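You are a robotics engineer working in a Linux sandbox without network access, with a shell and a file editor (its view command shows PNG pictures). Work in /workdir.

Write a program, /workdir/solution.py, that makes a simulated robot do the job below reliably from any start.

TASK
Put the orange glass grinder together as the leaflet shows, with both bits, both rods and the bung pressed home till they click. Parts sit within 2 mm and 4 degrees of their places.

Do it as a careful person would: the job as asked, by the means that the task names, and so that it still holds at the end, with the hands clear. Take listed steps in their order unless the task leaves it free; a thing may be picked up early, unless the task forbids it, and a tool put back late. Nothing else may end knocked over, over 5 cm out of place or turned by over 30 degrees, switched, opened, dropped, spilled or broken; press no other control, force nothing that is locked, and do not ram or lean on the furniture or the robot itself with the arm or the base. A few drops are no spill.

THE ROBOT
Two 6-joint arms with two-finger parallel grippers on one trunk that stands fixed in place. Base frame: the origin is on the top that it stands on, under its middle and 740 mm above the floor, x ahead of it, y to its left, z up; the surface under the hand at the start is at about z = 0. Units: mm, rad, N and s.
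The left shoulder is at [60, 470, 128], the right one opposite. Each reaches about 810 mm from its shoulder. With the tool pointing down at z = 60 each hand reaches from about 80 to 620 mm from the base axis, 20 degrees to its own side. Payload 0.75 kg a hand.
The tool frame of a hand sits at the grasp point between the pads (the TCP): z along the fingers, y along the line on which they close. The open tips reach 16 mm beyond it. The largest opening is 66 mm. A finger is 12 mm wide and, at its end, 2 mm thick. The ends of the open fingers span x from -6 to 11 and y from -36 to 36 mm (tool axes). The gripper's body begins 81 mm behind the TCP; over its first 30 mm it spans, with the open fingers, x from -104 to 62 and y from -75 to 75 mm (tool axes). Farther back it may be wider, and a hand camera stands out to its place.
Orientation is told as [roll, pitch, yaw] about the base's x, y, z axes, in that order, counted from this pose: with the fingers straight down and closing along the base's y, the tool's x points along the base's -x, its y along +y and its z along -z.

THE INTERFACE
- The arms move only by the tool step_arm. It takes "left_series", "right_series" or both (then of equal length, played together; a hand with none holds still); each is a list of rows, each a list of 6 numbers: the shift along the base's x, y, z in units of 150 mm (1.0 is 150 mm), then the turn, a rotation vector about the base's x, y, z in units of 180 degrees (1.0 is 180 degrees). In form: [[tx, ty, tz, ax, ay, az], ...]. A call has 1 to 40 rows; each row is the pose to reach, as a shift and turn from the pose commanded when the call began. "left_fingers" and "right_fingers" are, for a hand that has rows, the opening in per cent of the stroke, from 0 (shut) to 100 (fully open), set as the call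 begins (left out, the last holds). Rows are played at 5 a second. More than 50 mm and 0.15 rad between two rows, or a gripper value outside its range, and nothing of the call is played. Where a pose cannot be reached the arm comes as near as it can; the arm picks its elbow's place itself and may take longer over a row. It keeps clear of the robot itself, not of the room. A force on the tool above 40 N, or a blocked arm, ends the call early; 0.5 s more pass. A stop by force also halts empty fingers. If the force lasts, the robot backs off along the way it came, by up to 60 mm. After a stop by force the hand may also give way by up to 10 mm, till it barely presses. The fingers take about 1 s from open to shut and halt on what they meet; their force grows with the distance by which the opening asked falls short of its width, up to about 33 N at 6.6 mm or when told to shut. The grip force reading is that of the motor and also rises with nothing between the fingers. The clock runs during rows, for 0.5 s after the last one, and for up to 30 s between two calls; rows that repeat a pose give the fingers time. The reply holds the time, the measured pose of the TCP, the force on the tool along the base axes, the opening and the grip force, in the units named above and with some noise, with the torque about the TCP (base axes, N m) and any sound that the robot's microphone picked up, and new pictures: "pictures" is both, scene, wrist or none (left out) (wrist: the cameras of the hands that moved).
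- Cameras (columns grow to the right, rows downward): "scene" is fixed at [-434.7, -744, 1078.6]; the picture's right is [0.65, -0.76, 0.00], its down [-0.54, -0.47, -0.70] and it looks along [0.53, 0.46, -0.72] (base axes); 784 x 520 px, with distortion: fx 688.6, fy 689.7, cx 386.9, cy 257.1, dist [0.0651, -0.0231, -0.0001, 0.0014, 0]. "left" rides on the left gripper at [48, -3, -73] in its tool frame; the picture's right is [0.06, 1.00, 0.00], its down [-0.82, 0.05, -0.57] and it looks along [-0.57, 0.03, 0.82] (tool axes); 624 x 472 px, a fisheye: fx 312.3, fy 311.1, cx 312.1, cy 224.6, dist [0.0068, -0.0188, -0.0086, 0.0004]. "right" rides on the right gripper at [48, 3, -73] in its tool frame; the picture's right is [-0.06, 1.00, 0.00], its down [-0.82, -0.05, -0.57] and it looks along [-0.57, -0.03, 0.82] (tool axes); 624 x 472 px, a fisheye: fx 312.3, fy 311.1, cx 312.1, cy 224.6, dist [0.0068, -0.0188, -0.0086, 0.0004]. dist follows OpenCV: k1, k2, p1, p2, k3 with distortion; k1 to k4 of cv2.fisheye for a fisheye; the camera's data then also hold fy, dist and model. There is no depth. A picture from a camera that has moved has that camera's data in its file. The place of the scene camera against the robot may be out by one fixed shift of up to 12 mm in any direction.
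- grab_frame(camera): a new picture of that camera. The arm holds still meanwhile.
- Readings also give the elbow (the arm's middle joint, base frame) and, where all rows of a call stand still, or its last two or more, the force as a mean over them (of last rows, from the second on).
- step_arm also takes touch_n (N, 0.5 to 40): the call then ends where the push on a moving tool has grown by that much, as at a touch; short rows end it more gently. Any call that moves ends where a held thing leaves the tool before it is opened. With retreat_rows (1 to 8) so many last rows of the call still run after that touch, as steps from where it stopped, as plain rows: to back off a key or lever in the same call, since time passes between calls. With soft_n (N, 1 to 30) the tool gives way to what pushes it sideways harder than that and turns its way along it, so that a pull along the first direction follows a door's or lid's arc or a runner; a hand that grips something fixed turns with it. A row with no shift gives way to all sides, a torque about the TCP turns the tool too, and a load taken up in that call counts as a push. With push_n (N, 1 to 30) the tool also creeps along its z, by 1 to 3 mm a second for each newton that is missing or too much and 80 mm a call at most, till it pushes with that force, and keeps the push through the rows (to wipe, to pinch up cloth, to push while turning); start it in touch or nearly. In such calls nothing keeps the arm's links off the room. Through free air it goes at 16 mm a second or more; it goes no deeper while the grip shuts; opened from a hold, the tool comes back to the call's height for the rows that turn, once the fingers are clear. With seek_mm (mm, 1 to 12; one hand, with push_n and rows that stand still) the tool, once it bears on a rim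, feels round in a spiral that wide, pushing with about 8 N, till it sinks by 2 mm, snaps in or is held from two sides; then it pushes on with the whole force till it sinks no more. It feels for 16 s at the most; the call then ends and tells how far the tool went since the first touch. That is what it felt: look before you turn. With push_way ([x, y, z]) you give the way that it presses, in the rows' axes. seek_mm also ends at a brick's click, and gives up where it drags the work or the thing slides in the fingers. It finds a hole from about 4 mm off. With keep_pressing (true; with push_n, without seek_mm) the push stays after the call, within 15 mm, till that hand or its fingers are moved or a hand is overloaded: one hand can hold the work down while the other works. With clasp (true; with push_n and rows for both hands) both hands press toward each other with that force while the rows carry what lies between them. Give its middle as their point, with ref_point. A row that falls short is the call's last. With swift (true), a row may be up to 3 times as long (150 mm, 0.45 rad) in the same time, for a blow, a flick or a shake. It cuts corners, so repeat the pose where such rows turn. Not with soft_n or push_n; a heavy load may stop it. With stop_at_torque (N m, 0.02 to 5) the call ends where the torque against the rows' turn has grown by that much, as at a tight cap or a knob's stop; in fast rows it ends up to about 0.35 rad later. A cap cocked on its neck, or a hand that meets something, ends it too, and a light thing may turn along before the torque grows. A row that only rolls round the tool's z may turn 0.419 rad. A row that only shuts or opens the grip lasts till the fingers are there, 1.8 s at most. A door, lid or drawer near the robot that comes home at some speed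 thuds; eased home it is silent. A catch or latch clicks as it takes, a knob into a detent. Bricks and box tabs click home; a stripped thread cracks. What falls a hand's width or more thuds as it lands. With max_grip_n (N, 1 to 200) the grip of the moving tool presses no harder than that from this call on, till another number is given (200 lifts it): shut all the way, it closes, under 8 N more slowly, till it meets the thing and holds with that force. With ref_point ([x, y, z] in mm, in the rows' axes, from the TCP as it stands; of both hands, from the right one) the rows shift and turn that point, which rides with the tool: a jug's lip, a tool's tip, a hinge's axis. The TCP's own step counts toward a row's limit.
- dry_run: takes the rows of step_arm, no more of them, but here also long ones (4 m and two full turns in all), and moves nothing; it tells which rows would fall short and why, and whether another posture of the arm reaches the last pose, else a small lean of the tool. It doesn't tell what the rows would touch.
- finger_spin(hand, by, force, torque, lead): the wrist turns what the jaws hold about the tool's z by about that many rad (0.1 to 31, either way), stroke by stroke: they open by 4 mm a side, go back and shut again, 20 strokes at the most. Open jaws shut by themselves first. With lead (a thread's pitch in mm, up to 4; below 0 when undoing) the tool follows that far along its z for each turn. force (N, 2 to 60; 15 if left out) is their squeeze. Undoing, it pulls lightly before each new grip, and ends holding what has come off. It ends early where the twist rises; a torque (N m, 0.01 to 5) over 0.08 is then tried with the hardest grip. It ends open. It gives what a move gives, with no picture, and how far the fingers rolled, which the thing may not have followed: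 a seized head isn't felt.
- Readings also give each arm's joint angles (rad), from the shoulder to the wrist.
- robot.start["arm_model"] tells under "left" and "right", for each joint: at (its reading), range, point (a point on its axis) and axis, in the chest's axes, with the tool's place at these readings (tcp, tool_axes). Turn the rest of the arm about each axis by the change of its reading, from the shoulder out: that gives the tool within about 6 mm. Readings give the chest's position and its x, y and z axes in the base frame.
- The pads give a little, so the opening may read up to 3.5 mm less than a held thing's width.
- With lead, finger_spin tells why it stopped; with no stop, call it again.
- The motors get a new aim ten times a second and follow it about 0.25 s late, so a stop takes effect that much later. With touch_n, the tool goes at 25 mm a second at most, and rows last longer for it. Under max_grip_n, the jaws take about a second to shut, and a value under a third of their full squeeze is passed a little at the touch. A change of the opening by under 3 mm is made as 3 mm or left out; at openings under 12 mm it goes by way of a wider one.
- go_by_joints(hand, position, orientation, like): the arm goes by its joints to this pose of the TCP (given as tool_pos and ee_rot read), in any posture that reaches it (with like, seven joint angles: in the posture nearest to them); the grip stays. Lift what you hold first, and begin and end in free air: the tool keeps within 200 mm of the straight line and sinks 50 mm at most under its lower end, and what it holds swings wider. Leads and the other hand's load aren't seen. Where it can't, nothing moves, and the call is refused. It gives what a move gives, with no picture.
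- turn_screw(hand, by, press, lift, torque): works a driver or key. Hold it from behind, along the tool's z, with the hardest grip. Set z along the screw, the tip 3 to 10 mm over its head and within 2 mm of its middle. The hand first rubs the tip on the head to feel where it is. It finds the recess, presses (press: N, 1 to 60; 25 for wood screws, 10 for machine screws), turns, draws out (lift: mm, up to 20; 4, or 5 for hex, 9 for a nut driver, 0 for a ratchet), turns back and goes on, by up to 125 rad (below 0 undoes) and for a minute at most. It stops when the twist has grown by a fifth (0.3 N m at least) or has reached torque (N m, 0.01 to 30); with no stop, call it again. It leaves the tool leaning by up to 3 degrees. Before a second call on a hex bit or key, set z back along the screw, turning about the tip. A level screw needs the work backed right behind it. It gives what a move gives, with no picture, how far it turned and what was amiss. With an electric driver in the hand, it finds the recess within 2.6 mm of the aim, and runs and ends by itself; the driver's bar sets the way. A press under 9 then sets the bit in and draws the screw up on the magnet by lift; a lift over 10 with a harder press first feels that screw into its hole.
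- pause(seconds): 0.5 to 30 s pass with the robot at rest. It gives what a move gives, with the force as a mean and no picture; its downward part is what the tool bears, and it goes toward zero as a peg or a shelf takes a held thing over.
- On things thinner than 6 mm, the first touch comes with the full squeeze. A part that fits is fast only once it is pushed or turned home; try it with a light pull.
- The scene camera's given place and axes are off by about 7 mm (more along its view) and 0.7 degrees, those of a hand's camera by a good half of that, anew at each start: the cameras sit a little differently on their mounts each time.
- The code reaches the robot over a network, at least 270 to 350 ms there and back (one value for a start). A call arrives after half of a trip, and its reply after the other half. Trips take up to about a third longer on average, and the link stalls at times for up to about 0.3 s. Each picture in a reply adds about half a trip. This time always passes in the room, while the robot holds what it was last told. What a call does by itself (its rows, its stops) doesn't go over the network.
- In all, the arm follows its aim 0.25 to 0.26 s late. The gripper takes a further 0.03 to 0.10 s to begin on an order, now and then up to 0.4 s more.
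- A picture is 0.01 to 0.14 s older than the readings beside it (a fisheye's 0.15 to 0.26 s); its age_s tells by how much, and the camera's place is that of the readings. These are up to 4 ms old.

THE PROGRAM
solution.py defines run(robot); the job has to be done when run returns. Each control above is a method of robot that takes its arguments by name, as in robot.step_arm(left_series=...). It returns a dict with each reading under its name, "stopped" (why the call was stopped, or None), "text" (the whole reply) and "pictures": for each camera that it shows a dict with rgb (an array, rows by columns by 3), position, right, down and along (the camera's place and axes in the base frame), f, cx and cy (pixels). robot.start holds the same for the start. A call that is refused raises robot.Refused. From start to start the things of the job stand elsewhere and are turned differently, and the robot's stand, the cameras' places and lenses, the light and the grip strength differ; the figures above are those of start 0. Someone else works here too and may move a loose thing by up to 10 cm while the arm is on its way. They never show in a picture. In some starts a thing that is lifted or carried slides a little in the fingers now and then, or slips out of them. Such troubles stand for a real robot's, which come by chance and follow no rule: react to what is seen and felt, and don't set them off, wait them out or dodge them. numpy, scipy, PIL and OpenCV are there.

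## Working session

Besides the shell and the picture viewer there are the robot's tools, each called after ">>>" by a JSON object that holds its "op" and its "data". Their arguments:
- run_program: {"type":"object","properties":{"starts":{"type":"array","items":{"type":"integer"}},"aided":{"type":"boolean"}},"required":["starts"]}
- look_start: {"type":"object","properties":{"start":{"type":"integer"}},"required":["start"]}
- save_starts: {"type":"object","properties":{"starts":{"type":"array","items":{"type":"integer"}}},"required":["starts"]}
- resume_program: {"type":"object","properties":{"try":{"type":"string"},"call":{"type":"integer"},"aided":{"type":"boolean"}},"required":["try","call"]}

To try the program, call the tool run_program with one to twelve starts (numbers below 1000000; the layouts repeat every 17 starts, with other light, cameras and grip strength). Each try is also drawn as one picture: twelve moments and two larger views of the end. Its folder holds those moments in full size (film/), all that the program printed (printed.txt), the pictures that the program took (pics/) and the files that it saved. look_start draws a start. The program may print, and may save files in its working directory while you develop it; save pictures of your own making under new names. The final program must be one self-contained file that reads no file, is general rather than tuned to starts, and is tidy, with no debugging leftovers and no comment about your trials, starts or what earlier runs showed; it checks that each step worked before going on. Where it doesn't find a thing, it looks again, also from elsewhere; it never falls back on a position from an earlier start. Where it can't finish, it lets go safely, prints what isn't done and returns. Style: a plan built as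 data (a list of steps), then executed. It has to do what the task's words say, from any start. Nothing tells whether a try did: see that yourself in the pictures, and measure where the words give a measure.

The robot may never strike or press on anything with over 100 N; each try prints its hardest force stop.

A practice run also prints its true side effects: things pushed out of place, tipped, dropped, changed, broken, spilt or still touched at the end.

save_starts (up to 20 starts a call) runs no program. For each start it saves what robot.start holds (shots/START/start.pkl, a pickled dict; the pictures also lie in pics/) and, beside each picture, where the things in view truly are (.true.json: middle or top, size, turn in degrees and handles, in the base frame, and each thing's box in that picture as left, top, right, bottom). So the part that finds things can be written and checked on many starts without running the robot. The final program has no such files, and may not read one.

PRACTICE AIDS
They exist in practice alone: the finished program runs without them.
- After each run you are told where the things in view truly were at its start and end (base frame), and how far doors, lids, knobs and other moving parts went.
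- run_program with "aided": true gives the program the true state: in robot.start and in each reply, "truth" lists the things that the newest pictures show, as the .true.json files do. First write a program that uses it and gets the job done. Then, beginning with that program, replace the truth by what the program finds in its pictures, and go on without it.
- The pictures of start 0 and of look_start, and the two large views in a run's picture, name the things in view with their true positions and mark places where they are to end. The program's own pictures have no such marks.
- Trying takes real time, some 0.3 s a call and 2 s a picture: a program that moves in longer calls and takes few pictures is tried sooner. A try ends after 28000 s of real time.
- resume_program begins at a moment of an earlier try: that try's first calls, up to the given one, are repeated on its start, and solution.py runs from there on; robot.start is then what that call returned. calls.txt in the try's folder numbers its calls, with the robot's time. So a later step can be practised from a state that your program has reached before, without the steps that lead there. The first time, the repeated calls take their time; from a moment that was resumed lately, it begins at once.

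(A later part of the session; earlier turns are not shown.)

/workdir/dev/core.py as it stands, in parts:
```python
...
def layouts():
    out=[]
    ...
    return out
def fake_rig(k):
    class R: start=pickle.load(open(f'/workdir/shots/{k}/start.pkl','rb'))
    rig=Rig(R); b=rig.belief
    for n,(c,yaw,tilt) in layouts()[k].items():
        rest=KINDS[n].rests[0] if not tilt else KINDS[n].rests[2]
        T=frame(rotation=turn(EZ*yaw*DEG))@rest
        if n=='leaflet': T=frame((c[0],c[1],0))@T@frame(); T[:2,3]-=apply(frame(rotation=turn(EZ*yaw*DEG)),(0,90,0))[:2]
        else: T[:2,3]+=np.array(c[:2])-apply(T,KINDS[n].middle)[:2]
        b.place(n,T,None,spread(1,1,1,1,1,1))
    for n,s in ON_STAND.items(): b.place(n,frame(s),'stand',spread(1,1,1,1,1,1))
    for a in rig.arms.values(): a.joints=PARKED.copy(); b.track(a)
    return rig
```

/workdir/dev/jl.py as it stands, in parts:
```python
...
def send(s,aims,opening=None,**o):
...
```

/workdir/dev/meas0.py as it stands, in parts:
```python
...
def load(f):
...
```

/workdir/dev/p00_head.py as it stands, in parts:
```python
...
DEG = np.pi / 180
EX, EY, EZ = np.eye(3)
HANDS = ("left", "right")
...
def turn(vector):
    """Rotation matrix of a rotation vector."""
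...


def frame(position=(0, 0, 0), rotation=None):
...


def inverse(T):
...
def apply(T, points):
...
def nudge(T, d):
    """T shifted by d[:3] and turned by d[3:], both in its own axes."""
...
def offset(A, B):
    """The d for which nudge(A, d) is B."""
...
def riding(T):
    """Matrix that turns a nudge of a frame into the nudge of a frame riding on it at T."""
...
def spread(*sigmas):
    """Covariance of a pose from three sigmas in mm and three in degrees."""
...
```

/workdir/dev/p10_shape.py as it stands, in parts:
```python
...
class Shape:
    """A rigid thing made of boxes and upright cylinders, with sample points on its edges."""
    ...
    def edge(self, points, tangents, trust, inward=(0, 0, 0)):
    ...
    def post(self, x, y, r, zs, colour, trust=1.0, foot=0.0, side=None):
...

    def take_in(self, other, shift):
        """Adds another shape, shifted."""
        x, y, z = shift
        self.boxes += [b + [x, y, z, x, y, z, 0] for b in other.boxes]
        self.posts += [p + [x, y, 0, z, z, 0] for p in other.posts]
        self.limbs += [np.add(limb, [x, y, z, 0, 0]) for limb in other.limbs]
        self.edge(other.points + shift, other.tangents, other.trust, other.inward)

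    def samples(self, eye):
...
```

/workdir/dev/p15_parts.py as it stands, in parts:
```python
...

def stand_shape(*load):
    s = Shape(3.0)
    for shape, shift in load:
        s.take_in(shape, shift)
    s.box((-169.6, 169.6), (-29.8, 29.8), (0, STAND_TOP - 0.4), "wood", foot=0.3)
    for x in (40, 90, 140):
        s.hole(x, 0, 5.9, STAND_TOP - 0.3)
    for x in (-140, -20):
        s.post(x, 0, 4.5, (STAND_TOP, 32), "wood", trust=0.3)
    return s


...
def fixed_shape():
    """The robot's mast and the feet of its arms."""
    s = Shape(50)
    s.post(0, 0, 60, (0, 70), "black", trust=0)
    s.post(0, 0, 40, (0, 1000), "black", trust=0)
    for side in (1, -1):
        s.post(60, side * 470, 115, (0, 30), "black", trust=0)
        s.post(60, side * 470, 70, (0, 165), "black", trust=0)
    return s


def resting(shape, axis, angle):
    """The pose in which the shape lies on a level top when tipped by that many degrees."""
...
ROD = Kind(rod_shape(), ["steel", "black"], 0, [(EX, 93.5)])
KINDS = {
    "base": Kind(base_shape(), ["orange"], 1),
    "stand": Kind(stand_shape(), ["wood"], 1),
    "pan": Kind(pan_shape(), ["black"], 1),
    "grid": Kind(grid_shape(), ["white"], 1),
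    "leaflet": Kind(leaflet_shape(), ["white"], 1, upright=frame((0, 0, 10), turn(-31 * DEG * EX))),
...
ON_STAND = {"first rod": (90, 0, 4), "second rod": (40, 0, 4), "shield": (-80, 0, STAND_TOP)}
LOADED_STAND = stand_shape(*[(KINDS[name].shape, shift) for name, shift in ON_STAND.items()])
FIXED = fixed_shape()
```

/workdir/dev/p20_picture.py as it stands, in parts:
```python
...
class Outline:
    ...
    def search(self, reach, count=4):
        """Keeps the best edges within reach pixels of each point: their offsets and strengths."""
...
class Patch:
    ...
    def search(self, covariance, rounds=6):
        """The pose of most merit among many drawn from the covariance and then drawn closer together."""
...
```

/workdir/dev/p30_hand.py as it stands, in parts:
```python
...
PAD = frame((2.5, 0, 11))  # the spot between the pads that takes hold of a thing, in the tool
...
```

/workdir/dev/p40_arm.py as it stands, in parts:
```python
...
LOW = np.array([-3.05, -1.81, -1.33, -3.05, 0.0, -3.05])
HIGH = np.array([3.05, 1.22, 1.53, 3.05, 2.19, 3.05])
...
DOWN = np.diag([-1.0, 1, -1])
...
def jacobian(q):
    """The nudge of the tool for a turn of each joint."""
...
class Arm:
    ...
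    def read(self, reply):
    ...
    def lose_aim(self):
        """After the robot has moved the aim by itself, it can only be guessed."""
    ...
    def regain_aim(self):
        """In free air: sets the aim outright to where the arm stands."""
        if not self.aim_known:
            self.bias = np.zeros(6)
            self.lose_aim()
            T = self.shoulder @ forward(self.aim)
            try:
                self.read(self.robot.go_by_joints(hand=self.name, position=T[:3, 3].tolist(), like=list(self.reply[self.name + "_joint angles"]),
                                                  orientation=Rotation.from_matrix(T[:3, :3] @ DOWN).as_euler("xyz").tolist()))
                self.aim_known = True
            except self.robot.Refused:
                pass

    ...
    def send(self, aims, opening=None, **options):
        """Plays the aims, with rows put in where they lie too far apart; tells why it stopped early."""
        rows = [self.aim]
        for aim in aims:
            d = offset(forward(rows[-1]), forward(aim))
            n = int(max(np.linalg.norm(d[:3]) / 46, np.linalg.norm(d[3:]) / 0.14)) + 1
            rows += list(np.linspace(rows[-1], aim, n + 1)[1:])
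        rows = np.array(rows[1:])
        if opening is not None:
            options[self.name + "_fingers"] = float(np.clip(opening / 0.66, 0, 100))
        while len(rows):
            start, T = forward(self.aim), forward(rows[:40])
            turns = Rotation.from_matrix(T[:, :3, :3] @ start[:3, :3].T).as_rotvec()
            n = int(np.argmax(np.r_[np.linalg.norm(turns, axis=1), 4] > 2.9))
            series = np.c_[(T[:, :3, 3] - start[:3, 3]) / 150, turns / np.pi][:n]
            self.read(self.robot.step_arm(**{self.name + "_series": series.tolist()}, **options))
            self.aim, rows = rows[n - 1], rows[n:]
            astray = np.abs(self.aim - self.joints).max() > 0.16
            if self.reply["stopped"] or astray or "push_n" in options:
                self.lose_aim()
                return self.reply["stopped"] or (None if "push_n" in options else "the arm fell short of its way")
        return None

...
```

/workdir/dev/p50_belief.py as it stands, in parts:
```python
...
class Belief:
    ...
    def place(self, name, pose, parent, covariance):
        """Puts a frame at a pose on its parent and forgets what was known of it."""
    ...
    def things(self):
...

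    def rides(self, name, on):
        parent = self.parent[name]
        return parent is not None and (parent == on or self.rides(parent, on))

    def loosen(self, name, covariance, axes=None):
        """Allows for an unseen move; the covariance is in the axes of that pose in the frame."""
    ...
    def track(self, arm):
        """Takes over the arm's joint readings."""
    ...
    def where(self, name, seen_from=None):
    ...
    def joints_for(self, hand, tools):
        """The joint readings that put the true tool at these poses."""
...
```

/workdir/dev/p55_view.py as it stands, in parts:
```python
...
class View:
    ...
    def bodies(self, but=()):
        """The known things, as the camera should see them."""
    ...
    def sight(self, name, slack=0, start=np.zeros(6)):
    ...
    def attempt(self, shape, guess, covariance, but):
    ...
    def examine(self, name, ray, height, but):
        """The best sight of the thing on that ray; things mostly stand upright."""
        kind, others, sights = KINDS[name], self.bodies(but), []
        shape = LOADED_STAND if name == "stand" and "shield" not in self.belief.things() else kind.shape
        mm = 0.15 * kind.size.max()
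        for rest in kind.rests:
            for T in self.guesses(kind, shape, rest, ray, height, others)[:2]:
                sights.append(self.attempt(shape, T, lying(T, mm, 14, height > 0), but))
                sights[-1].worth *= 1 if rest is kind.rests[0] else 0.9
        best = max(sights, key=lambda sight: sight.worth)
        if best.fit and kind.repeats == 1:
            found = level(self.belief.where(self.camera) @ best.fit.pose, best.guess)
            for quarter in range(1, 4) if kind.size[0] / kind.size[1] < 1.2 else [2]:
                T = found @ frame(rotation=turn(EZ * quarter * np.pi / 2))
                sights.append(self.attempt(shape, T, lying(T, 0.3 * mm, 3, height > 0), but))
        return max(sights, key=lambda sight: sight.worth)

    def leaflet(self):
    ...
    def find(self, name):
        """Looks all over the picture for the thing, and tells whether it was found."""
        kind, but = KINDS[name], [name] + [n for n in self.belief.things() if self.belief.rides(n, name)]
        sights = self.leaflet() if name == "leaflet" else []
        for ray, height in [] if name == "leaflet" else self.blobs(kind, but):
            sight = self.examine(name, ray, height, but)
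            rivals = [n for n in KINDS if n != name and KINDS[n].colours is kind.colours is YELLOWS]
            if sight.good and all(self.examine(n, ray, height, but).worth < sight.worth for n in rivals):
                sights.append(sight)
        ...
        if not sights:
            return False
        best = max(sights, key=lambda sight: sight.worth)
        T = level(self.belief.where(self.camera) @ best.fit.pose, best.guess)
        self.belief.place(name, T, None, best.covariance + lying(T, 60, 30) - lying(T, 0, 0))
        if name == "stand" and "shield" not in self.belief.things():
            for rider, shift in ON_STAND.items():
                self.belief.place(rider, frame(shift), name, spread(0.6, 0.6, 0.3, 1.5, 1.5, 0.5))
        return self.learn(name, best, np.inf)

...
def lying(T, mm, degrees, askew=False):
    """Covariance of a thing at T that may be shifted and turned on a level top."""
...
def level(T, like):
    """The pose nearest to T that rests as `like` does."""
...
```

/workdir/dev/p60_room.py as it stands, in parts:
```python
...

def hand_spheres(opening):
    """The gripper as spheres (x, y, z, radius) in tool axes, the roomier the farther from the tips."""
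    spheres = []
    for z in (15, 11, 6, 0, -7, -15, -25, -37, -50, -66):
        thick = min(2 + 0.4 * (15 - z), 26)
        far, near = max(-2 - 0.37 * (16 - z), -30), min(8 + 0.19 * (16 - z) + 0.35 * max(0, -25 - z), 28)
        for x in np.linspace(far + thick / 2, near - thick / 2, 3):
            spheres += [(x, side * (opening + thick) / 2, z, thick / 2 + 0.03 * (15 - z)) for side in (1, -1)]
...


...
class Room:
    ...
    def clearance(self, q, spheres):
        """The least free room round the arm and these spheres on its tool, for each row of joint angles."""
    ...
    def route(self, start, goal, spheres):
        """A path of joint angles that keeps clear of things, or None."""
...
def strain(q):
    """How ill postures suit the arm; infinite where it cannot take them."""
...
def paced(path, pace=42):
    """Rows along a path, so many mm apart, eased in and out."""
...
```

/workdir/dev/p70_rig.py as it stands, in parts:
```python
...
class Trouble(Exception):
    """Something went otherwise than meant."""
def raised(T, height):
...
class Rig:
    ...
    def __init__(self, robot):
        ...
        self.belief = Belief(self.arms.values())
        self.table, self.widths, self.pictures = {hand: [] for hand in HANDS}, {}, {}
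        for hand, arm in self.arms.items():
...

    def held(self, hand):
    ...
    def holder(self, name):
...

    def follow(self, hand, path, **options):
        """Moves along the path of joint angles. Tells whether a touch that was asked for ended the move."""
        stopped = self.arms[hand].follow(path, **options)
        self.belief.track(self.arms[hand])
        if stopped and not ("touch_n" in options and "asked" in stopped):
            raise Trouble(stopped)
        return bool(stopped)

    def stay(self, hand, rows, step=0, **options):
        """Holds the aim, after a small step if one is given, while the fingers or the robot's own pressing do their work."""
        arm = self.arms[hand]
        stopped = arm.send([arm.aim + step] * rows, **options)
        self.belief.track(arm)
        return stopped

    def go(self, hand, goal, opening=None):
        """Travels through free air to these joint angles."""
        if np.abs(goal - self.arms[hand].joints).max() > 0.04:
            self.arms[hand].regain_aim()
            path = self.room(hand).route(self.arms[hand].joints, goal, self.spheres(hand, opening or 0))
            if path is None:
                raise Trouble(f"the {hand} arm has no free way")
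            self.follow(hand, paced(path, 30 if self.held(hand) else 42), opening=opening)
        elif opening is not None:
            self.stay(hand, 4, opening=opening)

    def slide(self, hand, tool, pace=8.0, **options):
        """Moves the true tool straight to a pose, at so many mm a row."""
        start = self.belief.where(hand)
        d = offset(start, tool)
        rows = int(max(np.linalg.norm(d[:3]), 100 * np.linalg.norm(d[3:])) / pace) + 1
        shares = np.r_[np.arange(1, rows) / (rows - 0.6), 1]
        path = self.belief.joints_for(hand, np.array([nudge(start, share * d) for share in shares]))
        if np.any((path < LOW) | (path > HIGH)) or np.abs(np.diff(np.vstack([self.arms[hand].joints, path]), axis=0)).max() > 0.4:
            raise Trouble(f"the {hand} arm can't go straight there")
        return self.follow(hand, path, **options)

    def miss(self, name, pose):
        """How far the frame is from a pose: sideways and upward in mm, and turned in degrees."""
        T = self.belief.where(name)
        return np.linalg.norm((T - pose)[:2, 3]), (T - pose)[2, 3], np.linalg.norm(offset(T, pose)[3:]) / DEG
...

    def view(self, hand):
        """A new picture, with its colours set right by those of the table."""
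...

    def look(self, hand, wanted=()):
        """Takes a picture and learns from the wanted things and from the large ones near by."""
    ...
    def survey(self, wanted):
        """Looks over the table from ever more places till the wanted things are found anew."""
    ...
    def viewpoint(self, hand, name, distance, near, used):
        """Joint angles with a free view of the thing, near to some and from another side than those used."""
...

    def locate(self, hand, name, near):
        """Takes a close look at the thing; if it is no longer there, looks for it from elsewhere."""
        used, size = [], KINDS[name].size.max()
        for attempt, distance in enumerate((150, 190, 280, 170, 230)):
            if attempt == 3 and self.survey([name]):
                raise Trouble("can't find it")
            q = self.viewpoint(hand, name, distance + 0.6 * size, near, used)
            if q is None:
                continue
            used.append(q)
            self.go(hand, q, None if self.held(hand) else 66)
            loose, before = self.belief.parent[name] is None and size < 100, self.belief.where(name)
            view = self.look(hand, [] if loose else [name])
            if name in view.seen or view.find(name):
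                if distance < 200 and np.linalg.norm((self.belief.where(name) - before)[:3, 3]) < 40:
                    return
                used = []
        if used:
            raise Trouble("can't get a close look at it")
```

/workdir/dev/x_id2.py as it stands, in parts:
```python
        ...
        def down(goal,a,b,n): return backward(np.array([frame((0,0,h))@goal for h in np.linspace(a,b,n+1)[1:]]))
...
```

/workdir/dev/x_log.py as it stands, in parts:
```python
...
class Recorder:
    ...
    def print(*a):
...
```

```bash
cd /workdir/dev && export OMP_NUM_THREADS=1 && cat > /tmp/d4.py <<'E'
import sys; sys.path.insert(0,'/workdir/dev')
from core import *
L=pickle.load(open('/workdir/runs/017_start4/log.pkl','rb'))
W=[v for v in L['views'] if v['notes']][-1]['notes'][-1]['where']
for n,T in W.items(): print(n,apply(T,KINDS[n].middle if n in KINDS else (0,0,0)),T[2,:3],np.degrees(np.arctan2(T[1,0],T[0,0])).round())
print(layouts()[4]); print(layouts()[15]); print(layouts()[3])
for v in L['views'][:9]:
    print(v['call'],v['hand'],[(n['name'],n['ok'],round(n['score'],2),round(n['agreement'],2)) for n in v['notes']])
E
python3 /tmp/d4.py
```

```text
base [312.69 -48.87  64.66] [0. 0. 1.] -90.0
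stand [515.04 236.59  16.03] [-0. -0.  1.] -75.0
pan [298.25 -49.15  84.82] [-0.  0.  1.] -89.0
grid [298.75 -50.06 103.74] [0.   0.01 1.  ] -89.0
leaflet [ 625.07 -211.41   50.85] [ 0.01 -0.54  0.84] -94.0
shield [494.44 313.89  69.04] [-0. -0.  1.] -75.0
sponge [ 304.33 -190.11   22.77] [-0. -0.  1.] 26.0
large bit [ 436.73 -306.3    11.38] [ 0. -0.  1.] 1.0
small bit [ 234.12 -248.38   14.3 ] [ 0.01 -0.    1.  ] 18.0
bung [224.77  73.06   9.29] [-0.  0. -1.] -7.0
first rod [538.27 149.64  41.51] [-0. -0.  1.] -75.0
second rod [525.38 197.95  41.52] [-0. -0.  1.] -75.0
right [ 296.55 -111.6   156.39] [-0.01  0.   -1.  ] 1.0
right camera [ 343.04 -113.97  229.84] [-0.    0.58 -0.82] -93.0
{'stand': ((519.0, 233.0, 16.0), -75.0, 0.0), 'bung': ((229.0, 74.0, 10.0), -65.0, 0.0), 'leaflet': ((597.0, -214.0, 133.0), -93.0, 0.0), 'base': ((315.0, -50.0, 63.0), -90.0, 0.0), 'pan': ((148.0, 245.0, 13.0), 124.0, 0.0), 'grid': ((56.0, -153.0, 12.0), 39.0, 0.0), 'large bit': ((437.0, -308.0, 11.0), 71.0, 0.0), 'small bit': ((234.0, -249.0, 15.0), -123.0, 0.0), 'sponge': ((305.0, -191.0, 23.0), -154.0, 0.0)}
{'stand': ((393.0, 241.0, 16.0), -89.0, 0.0), 'bung': ((356.0, 128.0, 10.0), 138.0, 45.0), 'leaflet': ((552.0, -31.0, 133.0), -86.0, 0.0), 'base': ((206.0, 21.0, 63.0), -169.0, 0.0), 'pan': ((194.0, 285.0, 13.0), -14.0, 0.0), 'grid': ((292.0, -180.0, 12.0), 92.0, 0.0), 'large bit': ((407.0, -142.0, 11.0), 40.0, 0.0), 'small bit': ((311.0, -295.0, 15.0), 125.0, 0.0), 'sponge': ((235.0, -320.0, 23.0), 25.0, 0.0)}
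{'stand': ((389.0, 237.0, 16.0), -91.0, 0.0), 'bung': ((436.0, 185.0, 11.0), 87.0, 90.0), 'leaflet': ((519.0, -232.0, 133.0), -91.0, 0.0), 'base': ((171.0, -6.0, 63.0), 173.0, 0.0), 'pan': ((208.0, 193.0, 13.0), 90.0, 0.0), 'grid': ((258.0, -251.0, 12.0), -114.0, 0.0), 'large bit': ((206.0, -418.0, 11.0), 91.0, 0.0), 'small bit': ((135.0, -176.0, 15.0), 34.0, 0.0), 'sponge': ((63.0, -240.0, 23.0), -165.0, 0.0)}
6 left [('stand', True, np.float64(0.7), np.float64(0.92)), ('pan', True, np.float64(0.56), np.float64(0.94))]
8 right [('base', True, np.float64(0.52), np.float64(0.76)), ('grid', True, np.float64(0.88), np.float64(0.92)), ('sponge', True, np.float64(0.61), 1.0), ('large bit', True, np.float64(0.7), np.float64(0.59)), ('small bit', True, np.float64(0.64), np.float64(0.66))]
10 left [('base', True, np.float64(0.69), np.float64(0.87)), ('stand', True, np.float64(0.81), np.float64(0.93)), ('bung', True, np.float64(0.64), np.float64(0.89))]
13 right [('base', True, np.float64(0.7), np.float64(0.8)), ('leaflet', True, np.float64(0.67), np.float64(0.9))]
16 left [('base', True, np.float64(0.69), np.float64(0.79)), ('grid', True, np.float64(0.65), np.float64(0.9)), ('pan', True, np.float64(0.59), np.float64(0.94))]
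19 left [('pan', True, np.float64(0.62), np.float64(0.95))]
24 left [('pan', True, np.float64(0.62), np.float64(0.94))]
27 left [('pan', True, np.float64(0.66), np.float64(0.92))]
30 left [('pan', True, np.float64(0.72), np.float64(0.94))]
```

```bash
cd /workdir/dev && python3 - <<'E'
import re
def sub(f,a,b,n=1):
    s=open(f).read(); assert s.count(a)>=1,(f,a); open(f,'w').write(s.replace(a,b) if n==0 else s.replace(a,b,n))
# arm
sub('p40_arm.py','''            astray = np.abs(self.aim - self.joints).max() > 0.16
            if self.reply["stopped"] or astray or "push_n" in options:
                self.lose_aim()
                return self.reply["stopped"] or (None if "push_n" in options else "the arm fell short of its way")
''','''            astray = "out of reach" in self.reply["text"] or np.abs(self.aim - self.joints).max() > 0.16
            if self.reply["stopped"] or astray or "push_n" in options:
                self.lose_aim()
                return self.reply["stopped"] or ("the arm fell short of its way" if astray else None)
''')
sub('p40_arm.py','''        """In free air: sets the aim outright to where the arm stands."""''','''        """Sets an unknown aim outright to where the arm stands."""''')
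# parts
sub('p15_parts.py','''def stand_shape(*load):
    s = Shape(3.0)
    for shape, shift in load:
        s.take_in(shape, shift)
''','''def stand_shape():
    s = Shape(3.0)
''')
sub('p15_parts.py','''LOADED_STAND = stand_shape(*[(KINDS[name].shape, shift) for name, shift in ON_STAND.items()])
''','')
sub('p15_parts.py','''        s.post(60, side * 470, 70, (0, 165), "black", trust=0)
''','''        s.post(60, side * 470, 70, (0, 165), "black", trust=0)
        s.panes.append(np.array([-20, side * 470 - 80, 100, 140, side * 470 + 80, 260]))
''')
sub('p10_shape.py','''    def take_in(self, other, shift):
        """Adds another shape, shifted."""
        x, y, z = shift
        self.boxes += [b + [x, y, z, x, y, z, 0] for b in other.boxes]
        self.posts += [p + [x, y, 0, z, z, 0] for p in other.posts]
        self.limbs += [np.add(limb, [x, y, z, 0, 0]) for limb in other.limbs]
        self.edge(other.points + shift, other.tangents, other.trust, other.inward)
''','''    def loaded(self, load):
        """This shape together with others, given as (shape, shift) pairs."""
        whole = Shape(self.pitch)
        for shape, (x, y, z) in [(self, (0, 0, 0))] + load:
            whole.boxes += [b + [x, y, z, x, y, z, 0] for b in shape.boxes]
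            whole.posts += [p + [x, y, 0, z, z, 0] for p in shape.posts]
            whole.limbs += [np.add(limb, [x, y, z, 0, 0]) for limb in shape.limbs]
            whole.edge(shape.points + (x, y, z), shape.tangents, shape.trust, shape.inward)
        return whole if load else self
''')
# belief
sub('p50_belief.py','''    def rides(self, name, on):
        parent = self.parent[name]
        return parent is not None and (parent == on or self.rides(parent, on))
''','''    def riders(self, name):
        """The things that stand on this one, or on those."""
        direct = [rider for rider in self.things() if self.parent[rider] == name]
        return direct + [rider for under in direct for rider in self.riders(under)]
''')
# view
sub('p55_view.py','''        kind, others, sights = KINDS[name], self.bodies(but), []
        shape = LOADED_STAND if name == "stand" and "shield" not in self.belief.things() else kind.shape
        mm = 0.15 * kind.size.max()
''','''        kind, others, sights = KINDS[name], self.bodies(but), []
        load = {rider: self.belief.where(rider, name)[:3, 3] for rider in self.belief.riders(name)}
        load = ON_STAND if name == "stand" and name not in self.belief.things() else load
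        shape, mm = kind.shape.loaded([(KINDS[rider].shape, shift) for rider, shift in load.items()]), 0.15 * kind.size.max()
''')
sub('p55_view.py','''        best = max(sights, key=lambda sight: sight.worth)
        if best.fit and kind.repeats == 1:
            found = level(self.belief.where(self.camera) @ best.fit.pose, best.guess)
            for quarter in range(1, 4) if kind.size[0] / kind.size[1] < 1.2 else [2]:
                T = found @ frame(rotation=turn(EZ * quarter * np.pi / 2))
                sights.append(self.attempt(shape, T, lying(T, 0.3 * mm, 3, height > 0), but))
        return max(sights, key=lambda sight: sight.worth)
''','''        best, tested = max(sights, key=lambda sight: sight.worth), None
        while best.fit and kind.repeats == 1 and best is not tested and len(sights) < 11:
            found, tested = level(self.belief.where(self.camera) @ best.fit.pose, best.guess), best
            for quarter in range(1, 4) if kind.size[0] / kind.size[1] < 1.2 else [2]:
                T = found @ frame(rotation=turn(EZ * quarter * np.pi / 2))
                sights.append(self.attempt(shape, T, lying(T, 0.3 * mm, 3, height > 0), but))
            best = max(sights, key=lambda sight: sight.worth)
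        return best
''')
sub('p55_view.py','''[name] + [n for n in self.belief.things() if self.belief.rides(n, name)]''','''[name] + self.belief.riders(name)''')
sub('p55_view.py','''        self.belief.place(name, T, None, best.covariance + lying(T, 60, 30) - lying(T, 0, 0))
        if name == "stand" and "shield" not in self.belief.things():
            for rider, shift in ON_STAND.items():
                self.belief.place(rider, frame(shift), name, spread(0.6, 0.6, 0.3, 1.5, 1.5, 0.5))
''','''        for rider, shift in ON_STAND.items() if name == "stand" and name not in self.belief.things() else ():
            self.belief.place(rider, frame(shift), name, spread(0.6, 0.6, 0.3, 1.5, 1.5, 0.5))
        self.belief.place(name, T, None, best.covariance + lying(T, 60, 30) - lying(T, 0, 0))
''')
sub('core.py',"rest=KINDS[n].rests[0] if not tilt else KINDS[n].rests[2]","rest=KINDS[n].rests[0 if not tilt else 1 if tilt<60 else 2]")
E
grep -n "rides" p*.py; python3 - <<'E'
import pickle,re
L=pickle.load(open('/workdir/runs/017_start3/log.pkl','rb'))
for i,(n,k,r) in enumerate(L['log'],1):
    if 'out of reach' in r['text']:
        print(i,r['right_tool_pos'],r['right_ee_rot'],r['right_joint angles'],re.search('out of reach.*',r['text'])[0][40:200])
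print(L['start']['arm_model']['right']['point'])
E
```

```text
p50_belief.py:81:        """From now on the frame rides on another parent."""
p55_view.py:11:    Colours narrow down a vague pose before the edges are fitted. A thing that rides on another,
p70_rig.py:166:        cost += 0.5 * np.maximum(0, 8 - self.room(hand, [n for n in b.things() if n == name or b.rides(n, name)]).gaps(between, 0).min(1))
241 [205.6, -419.8, 57.1] [0.018, -0.108, 1.984] [0.199, -0.496, 0.0, 2.648, 0.119, 1.031, -1.85] rm can: row 3 (row 3: the arm would meet the robot's body; short by 8.0 mm and 0.052 rad)
242 [205.3, -419.9, 56.9] [0.018, -0.11, 1.984] [0.199, -0.496, 0.0, 2.648, 0.119, 1.031, -1.85] rm can: row 1 (row 1: the arm would meet the robot's body; short by 5.0 mm and 0.017 rad)
243 [205.1, -419.9, 56.4] [0.019, -0.11, 1.985] [0.199, -0.496, 0.0, 2.649, 0.119, 1.031, -1.85] rm can: row 1 (row 1: the arm would meet the robot's body; short by 5.0 mm and 0.017 rad)
245 [204.7, -420.0, 56.0] [0.019, -0.11, 1.983] [0.199, -0.494, 0.0, 2.651, 0.119, 1.031, -1.85] rm can: row 1 (row 1: the arm would meet the robot's body; short by 4.0 mm and 0.017 rad)
258 [208.9, -421.9, 42.0] [-0.009, -0.154, -1.375] [0.496, -0.429, 0.0, 2.67, -0.175, 0.962, 1.976] rm can: row 2 (row 2: the arm would meet the robot's body; short by 7.0 mm and 0.035 rad)
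259 [208.7, -422.0, 41.8] [-0.009, -0.154, -1.375] [0.496, -0.428, 0.0, 2.67, -0.175, 0.962, 1.976] rm can: row 1 (row 1: the arm would meet the robot's body; short by 5.0 mm and 0.035 rad)
260 [208.5, -422.1, 41.7] [-0.009, -0.154, -1.375] [0.496, -0.428, 0.0, 2.67, -0.175, 0.962, 1.976] rm can: row 1 (row 1: the arm would meet the robot's body; short by 5.0 mm and 0.035 rad)
272 [210.1, -422.2, 33.8] [-0.002, -0.156, -1.337] [0.501, -0.407, 0.0, 2.69, -0.19, 0.911, 1.957] rm can: row 3 (row 3: the arm would meet the robot's body; short by 6.0 mm and 0.0 rad)
273 [209.8, -422.4, 33.6] [-0.002, -0.157, -1.337] [0.501, -0.407, 0.0, 2.69, -0.19, 0.909, 1.957] rm can: row 1 (row 1: the arm would meet the robot's body; short by 4.0 mm and 0.017 rad)
274 [209.8, -422.4, 33.4] [-0.002, -0.156, -1.337] [0.501, -0.407, 0.0, 2.691, -0.19, 0.909, 1.957] rm can: row 1 (row 1: the arm would meet the robot's body; short by 4.0 mm and 0.017 rad)
277 [209.2, -422.3, 32.9] [-0.004, -0.157, -1.337] [0.501, -0.407, 0.0, 2.693, -0.19, 0.908, 1.957] rm can: row 1 (row 1: the arm would meet the robot's body; short by 4.0 mm and 0.017 rad)
278 [209.1, -422.4, 32.8] [-0.004, -0.157, -1.337] [0.501, -0.407, 0.0, 2.693, -0.19, 0.908, 1.958] rm can: row 1 (row 1: the arm would meet the robot's body; short by 3.0 mm and 0.017 rad)
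279 [209.0, -422.4, 32.7] [-0.004, -0.157, -1.337] [0.501, -0.405, 0.0, 2.693, -0.19, 0.908, 1.958] rm can: row 1 (row 1: the arm would meet the robot's body; short by 4.0 mm and 0.017 rad)
[[60.0, -470.0, -48.0], [60.0, -470.0, 0.0], [60.0, -470.0, 0.0], [155.4, -347.0, 263.3], [275.8, -192.0, 302.0], [335.9, -114.5, 321.3], [335.3, -115.5, 216.6]]
```

```bash
cd /workdir/dev && python3 - <<'E'
def sub(f,a,b,n=1):
    s=open(f).read(); assert s.count(a)>=1,(f,a); open(f,'w').write(s.replace(a,b) if n==0 else s.replace(a,b,n))
sub('p15_parts.py','''        s.post(60, side * 470, 70, (0, 165), "black", trust=0)
        s.panes.append(np.array([-20, side * 470 - 80, 100, 140, side * 470 + 80, 260]))
''','''        s.post(60, side * 470, 86, (0, 190), "black", trust=0)
''')
sub('p60_room.py','''def hand_spheres(opening):
    """The gripper as spheres (x, y, z, radius) in tool axes, the roomier the farther from the tips."""
    spheres = []
    for z in (15, 11, 6, 0, -7, -15, -25, -37, -50, -66):
        thick = min(2 + 0.4 * (15 - z), 26)
        far, near = max(-2 - 0.37 * (16 - z), -30), min(8 + 0.19 * (16 - z) + 0.35 * max(0, -25 - z), 28)
''','''def finger_span(z):
    """From where to where a finger reaches along the tool's x."""
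    return max(-2 - 0.37 * (16 - z), -30), min(8 + 0.19 * (16 - z) + 0.35 * max(0, -25 - z), 28)


def pad_edges(opening):
    """Points along the edges of the fingers' inner faces, as spheres of no size."""
    return np.array([(x, side * opening / 2, z, 0) for z in range(16, -30, -3) for x in finger_span(z) for side in (1, -1)])


def hand_spheres(opening):
    """The gripper as spheres (x, y, z, radius) in tool axes, the roomier the farther from the tips."""
    spheres = []
    for z in (15, 11, 6, 0, -7, -15, -25, -37, -50, -66):
        thick, (far, near) = min(2 + 0.4 * (15 - z), 26), finger_span(z)
''')
s=open('p70_rig.py').read()
a=s.index('    def follow(self'); b=s.index('    def view(self')
s=s[:a]+'''    def follow(self, hand, path, **options):
        """Moves along the path of joint angles."""
        self.arms[hand].regain_aim()
        stopped = self.arms[hand].follow(path, **options)
        self.belief.track(self.arms[hand])
        if stopped:
            raise Trouble(stopped)

    def play(self, hand, steps, **options):
        """Plays small steps of the joints from the present aim, while the fingers or the robot's own pressing do their work."""
        arm = self.arms[hand]
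        stopped = arm.send(arm.aim + steps, **options)
        self.belief.track(arm)
        return stopped

    def hold(self, hand, rows, **options):
        return self.play(hand, np.zeros((rows, 6)), **options)

    def ease(self, hand):
        """Takes the strain off the joints, so that the hand neither presses nor springs away when it lets go."""
        self.arms[hand].lose_aim()
        self.arms[hand].regain_aim()
        self.belief.track(self.arms[hand])
        self.belief.loosen(hand, self.belief.BEND / 2)

    def go(self, hand, goal, opening=None):
        """Travels through free air to these joint angles."""
        if np.abs(goal - self.arms[hand].joints).max() > 0.04:
            path = self.room(hand).route(self.arms[hand].joints, goal, self.spheres(hand, opening or 0))
            if path is None:
                raise Trouble(f"the {hand} arm has no free way")
            self.follow(hand, paced(path, 30 if self.held(hand) else 42), opening=opening)
        elif opening is not None:
            self.hold(hand, 4, opening=opening)

    def slide(self, hand, name, pose, pace=6.0):
        """Moves the hand, or what it holds, straight to a pose at so many mm a row."""
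        start = self.belief.where(name)
        d = offset(start, pose)
        rows = int(max(np.linalg.norm(d[:3]), 100 * np.linalg.norm(d[3:])) / pace) + 1
        poses = np.array([nudge(start, share * d) for share in np.r_[np.arange(1, rows) / (rows - 0.6), 1]])
        path = self.belief.joints_for(hand, poses @ self.belief.where(hand, name))
        if np.any((path < LOW) | (path > HIGH)) or np.abs(np.diff(np.vstack([self.arms[hand].joints, path]), axis=0)).max() > 0.4:
            raise Trouble(f"the {hand} arm can't go straight there")
        self.follow(hand, path)

    def lift(self, hand, height):
        self.slide(hand, hand, raised(self.belief.where(hand), height))

    def miss(self, name, pose):
        """How far the frame is from a pose: sideways and upward in mm, and turned in degrees."""
        T = self.belief.where(name)
        return np.linalg.norm((T - pose)[:2, 3]), (T - pose)[2, 3], np.linalg.norm(offset(T, pose)[3:]) / DEG

    def steps(self, hand, name, shifts, drop=0.0):
        """Turns of the joints that let the frame down by so many mm and shift it by (x, y, turn about z).
        The shoulder and the elbow stick most, so they have no part in the shift."""
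        b, fine = self.belief, [0, 3, 4, 5]
        rates = np.kron(np.eye(2), b.where(name)[:3, :3]) @ riding(b.where(name, hand)) @ jacobian(self.arms[hand].joints)
        weights = np.array([1, 1, 0.3, 30, 30, KINDS[name].size.max() / 2 if name in KINDS and KINDS[name].repeats else 10])
        steer = np.zeros((6, 6))
        steer[fine] = np.linalg.pinv(weights[:, None] * rates[:, fine], rcond=0.005) * weights
        return shifts @ steer[:, [0, 1, 5]].T + np.linalg.solve(rates, -drop * np.eye(6)[2])

    def lower(self, hand, name, pose, within=None):
        """After a move downward: lets the hand, or what it holds, on down to a pose in small steps, steering
        it to within so many mm if that is asked. Tells whether it got there before something bore it."""
        lost = waits = 0
        while lost < 5:
            sideways, height, _ = self.miss(name, pose)
            if height < 1 and (within is None or sideways < within or waits > 5):
                return True
            T = self.belief.where(name)
            error = (np.kron(np.eye(2), T[:3, :3]) @ offset(T, pose))[[0, 1, 5]]
            drop = 0 if height < 1 else min(height, np.clip(height / 4, 2.5, 7))
            step = self.steps(hand, name, np.clip(0.75 * error, (-2, -2, -0.01), (2, 2, 0.01)) * (within is not None), drop)
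            stopped = self.play(hand, np.array([step, step]))
            if stopped:
                raise Trouble(stopped)
            lost, waits = max(0, lost + 0.7 * drop - (height - self.miss(name, pose)[1])), waits + (drop == 0)
        return False

    def close_in(self, hand, name, goal, heights, look):
        """From the first height over a goal, comes down by sight till the hand, or what it holds, stands true at the last."""
        look()
        for height in heights[1:]:
            self.slide(hand, name, raised(goal(), height))
            look()
        for _ in range(2):
            sideways, height, turned = self.miss(name, raised(goal(), heights[-1]))
            print("   close", name, np.round((sideways, height, turned), 2))  #D
            if sideways < 3.5 and height > -5 and turned < 1.5:
                break
            for height in (heights[-1] + 14, heights[-1]):
                self.slide(hand, name, raised(goal(), height))
            look()

'''+s[b:]
s=s.replace('''[n for n in b.things() if n == name or b.rides(n, name)]''','[name] + b.riders(name)')
a=s.index('    def locate(self')
s=s[:a]+'''    def locate(self, hand, name, near):
        """Takes a close look at the thing; if it is no longer there, looks for it from elsewhere."""
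        b, used = self.belief, []
        for attempt, distance in enumerate((150, 190, 280, 170, 230)):
            under = b.parent[name]
            if attempt == 3 and self.survey([under if under == "stand" else name]):
                raise Trouble(f"can't find the {name}")
            q = self.viewpoint(hand, name, distance + 0.6 * KINDS[name].size.max(), near, used)
            if q is None:
                continue
            used.append(q)
            self.go(hand, q, None if self.held(hand) else 66)
            before, view = b.where(name), self.look(hand, [name] if under else [])
            found = name in view.seen if under else view.find(name) or name in view.seen
            if found or under and (view.find(under) and view.follow(name, 0.01) or view.find(name)):
                if distance < 200 and np.linalg.norm((b.where(name) - before)[:3, 3]) < 40:
                    return
                used = []
        if used:
            raise Trouble(f"can't get a close look at the {name}")

'''
s=s.replace("self.table, self.widths, self.pictures = {hand: [] for hand in HANDS}, {}, {}","self.table, self.shunned = {hand: [] for hand in HANDS}, {hand: [] for hand in HANDS}\n        self.widths, self.pictures = {}, {}")
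open('p70_rig.py','w').write(s)
E
cat > p75_grips.py <<'E'

# ------------------------------------------------------------------ choosing how to take hold

class Grips:
    """The ways to hold a thing, as tool poses in its axes: one row for each way, one column for
    each turn of the thing that leaves it looking the same."""

    def __init__(self, kind, width, spots, headings, best_tilt=0, force=200):
        self.width, self.force, self.opening = width, force, min(width + 15, 66)
        self.turns = np.array([frame(rotation=turn(EZ * a)) for a in np.linspace(0, 2 * np.pi, kind.repeats or 24, endpoint=False)])
        ways = list(itertools.product(spots, headings, np.arange(-60, 61, 7.5)))
        self.tools = np.array([self.turns @ frame(spot[:3], turn(EZ * heading * DEG) @ turn(EY * tilt * DEG) @ DOWN) @ inverse(PAD)
                               for spot, heading, tilt in ways])
        self.cost = np.array([spot[3] + 0.8 * ((tilt - best_tilt) / 45) ** 2 + 0.02 * bool(best_tilt) * max(0, tilt + 8) for spot, _, tilt in ways])
        self.narrowest = max(width - 5, 0.4 * width)


# Spots are x, y, z and how much worse they hold than the best one. A tilt below zero shows the camera a thing's side.
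GRIPS = {
    "pan": Grips(KINDS["pan"], 2.75, [(0, 66.5, 14, 0), (0, -66.5, 14, 0)], (0, 180)),
    "grid": Grips(KINDS["grid"], 3.2, [(61.2, 0, 14, 0), (-61.2, 0, 14, 0)], (90, 270)),
    "bung": Grips(KINDS["bung"], 22, [(0, 0, 14, 0)], (0,), -10, force=18),
    "sponge": Grips(KINDS["sponge"], 26, [(0, 0, 36, 0)], (90,), force=6),
    "large bit": Grips(KINDS["large bit"], 19, [(0, 0, 13, 0), (0, 0, 16, 0.1)], (0,), -10),
    "small bit": Grips(KINDS["small bit"], 14, [(0, 0, 7.5, 0), (0, 0, 9.5, 0.2)], (0,), -10),
    "first rod": Grips(ROD, 10, [(0, 0, 33, 0), (0, 0, 48, 0.3), (0, 0, 64, 0.6)], (0,), -20),
    "shield": Grips(KINDS["shield"], 5, [(0, 0, 93, 0), (25, 0, 93, 0.3), (-25, 0, 93, 0.3)], (0,)),
}
GRIPS["second rod"] = GRIPS["first rod"]


def grip_costs(rig, hand, name, pose, tools, rise):
    """For each of these ways to hold the thing at that pose and to rise from there: its cost and its best turn."""
    b, grips, tools = rig.belief, GRIPS[name], pose @ tools
    low, high = b.joints_for(hand, tools), b.joints_for(hand, raised(tools, rise))
    cost = np.maximum(strain(low), strain(high)) + np.where(np.abs(high - low).max(-1) < 1.0, 0, np.inf)
    for q in rig.shunned[hand]:
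        cost += 0.1 + 0.4 * np.exp(-4 * np.sum((low - q) ** 2, -1))
    able = np.isfinite(cost) & (tools[..., 2, 2] < -0.4)
    cost[~able] = np.inf
    if able.any():
        spheres, room = hand_spheres(grips.opening), rig.room(hand, [name], [(KINDS[name].shape, pose)], alone=True)
        stages = [low[able] + share * (high - low)[able] for share in (0, 0.15, 0.5)]
        near, far = (np.min([room.clearance(q, spheres[part]) for q in stages], 0) for part in (spheres[:, 2] > -10, spheres[:, 2] <= -10))
        near = np.minimum(near, rig.room(hand, [name], alone=True).clearance(low[able], pad_edges(grips.width)))
        cost[able] += 0.1 * np.maximum(0, 3.5 - near) ** 2 + 0.04 * np.maximum(0, 5 - far) ** 2 + 3 * np.maximum(0, 0.5 - np.minimum(near, far))
        cost[able] += np.where(np.minimum(near, far) > -3, 0, np.inf)
    return cost.min(1), cost.argmin(1)


# A hand holds a thing with that grip and takes it to a stopover on the table or, if there is none, to its seat;
# there it has that spin about its own axis.
Carry = collections.namedtuple("Carry", "cost hand grip spin stopover")


def best_carry(rig, name, start, goal, rise, stopover=False, favoured=None):
    """The best carry from one pose to another; with no start, that of the hand which holds the thing now."""
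    grips, carries = GRIPS[name], []
    for hand in [rig.holder(name)] if start is None else HANDS:
        if start is None:
            tools, costs, first = (grips.turns @ rig.belief.where(hand, name))[None], 0, [0]
        else:
            costs, first = grip_costs(rig, hand, name, start, grips.tools, rise)
            able = np.isfinite(costs)
            tools, costs, first = grips.tools[able], (costs + grips.cost - 0.3 * (hand == favoured))[able], first[able]
        if len(tools):
            more, last = grip_costs(rig, hand, name, goal, tools, rise)
            way = np.argmin(costs + more)
            grip = tools[way, first[way]]
            carries.append(Carry((costs + more)[way], hand, grip, tools[way, last[way]] @ inverse(grip), goal if stopover else None))
    return min(carries, key=lambda carry: carry.cost, default=Carry(np.inf, *[None] * 4))


def stopovers(rig, name):
    """Poses in which the thing could be set down on free spots of the table, upright or on its side."""
    kind, chosen = KINDS[name], []
    spots = np.array(list(itertools.product(range(80, 461, 20), range(-400, 401, 20), [10.0])))
    free = np.min([shape.distance(apply(back, spots)) for shape, back, *_ in rig.room("left", [name]).things], 0)
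    free -= np.linalg.norm(kind.size[:2]) / 2
    for i in np.argsort(np.hypot(spots[:, 0] - 200, spots[:, 1]) - 3 * np.minimum(free, 70)):
        if free[i] > 20 and len(chosen) < 5 and all(np.linalg.norm(spots[i] - spot) > 110 for spot in chosen):
            chosen.append(spots[i])
    overturned = rig.belief.where(name)[2, 2] < -0.5
    for spot, yaw in itertools.product(chosen, np.arange(0, 360 / kind.repeats, 30) if kind.repeats else np.arange(0, 360, 45 if overturned else 360)):
        yield frame(spot * (1, 1, 0), turn(EZ * yaw * DEG)) @ (resting(kind.shape, EX, 90) if overturned else np.eye(4))


def plan_carry(rig, name, seat, rise, favoured=None):
    """How to get the thing to its seat: with one grip if that goes well, or else by way of the table.
    With no seat, it is to be set down. The cost is infinite where there is no way."""
    start = None if rig.holder(name) else rig.belief.where(name)
    best = Carry(np.inf, *[None] * 4) if seat is None else best_carry(rig, name, start, seat, rise, False, favoured)
    for pose in stopovers(rig, name) if best.cost > (5 if start is None else 3.5) else ():
        first = best_carry(rig, name, start, pose, rise, True, favoured)
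        if first.cost + 1.5 < best.cost:
            onward = 0 if seat is None else min(20, best_carry(rig, name, pose, seat, rise).cost)
            best = min(best, first._replace(cost=first.cost + 1.5 + onward), key=lambda carry: carry.cost)
    return best
E
```

```text
(no output)
```

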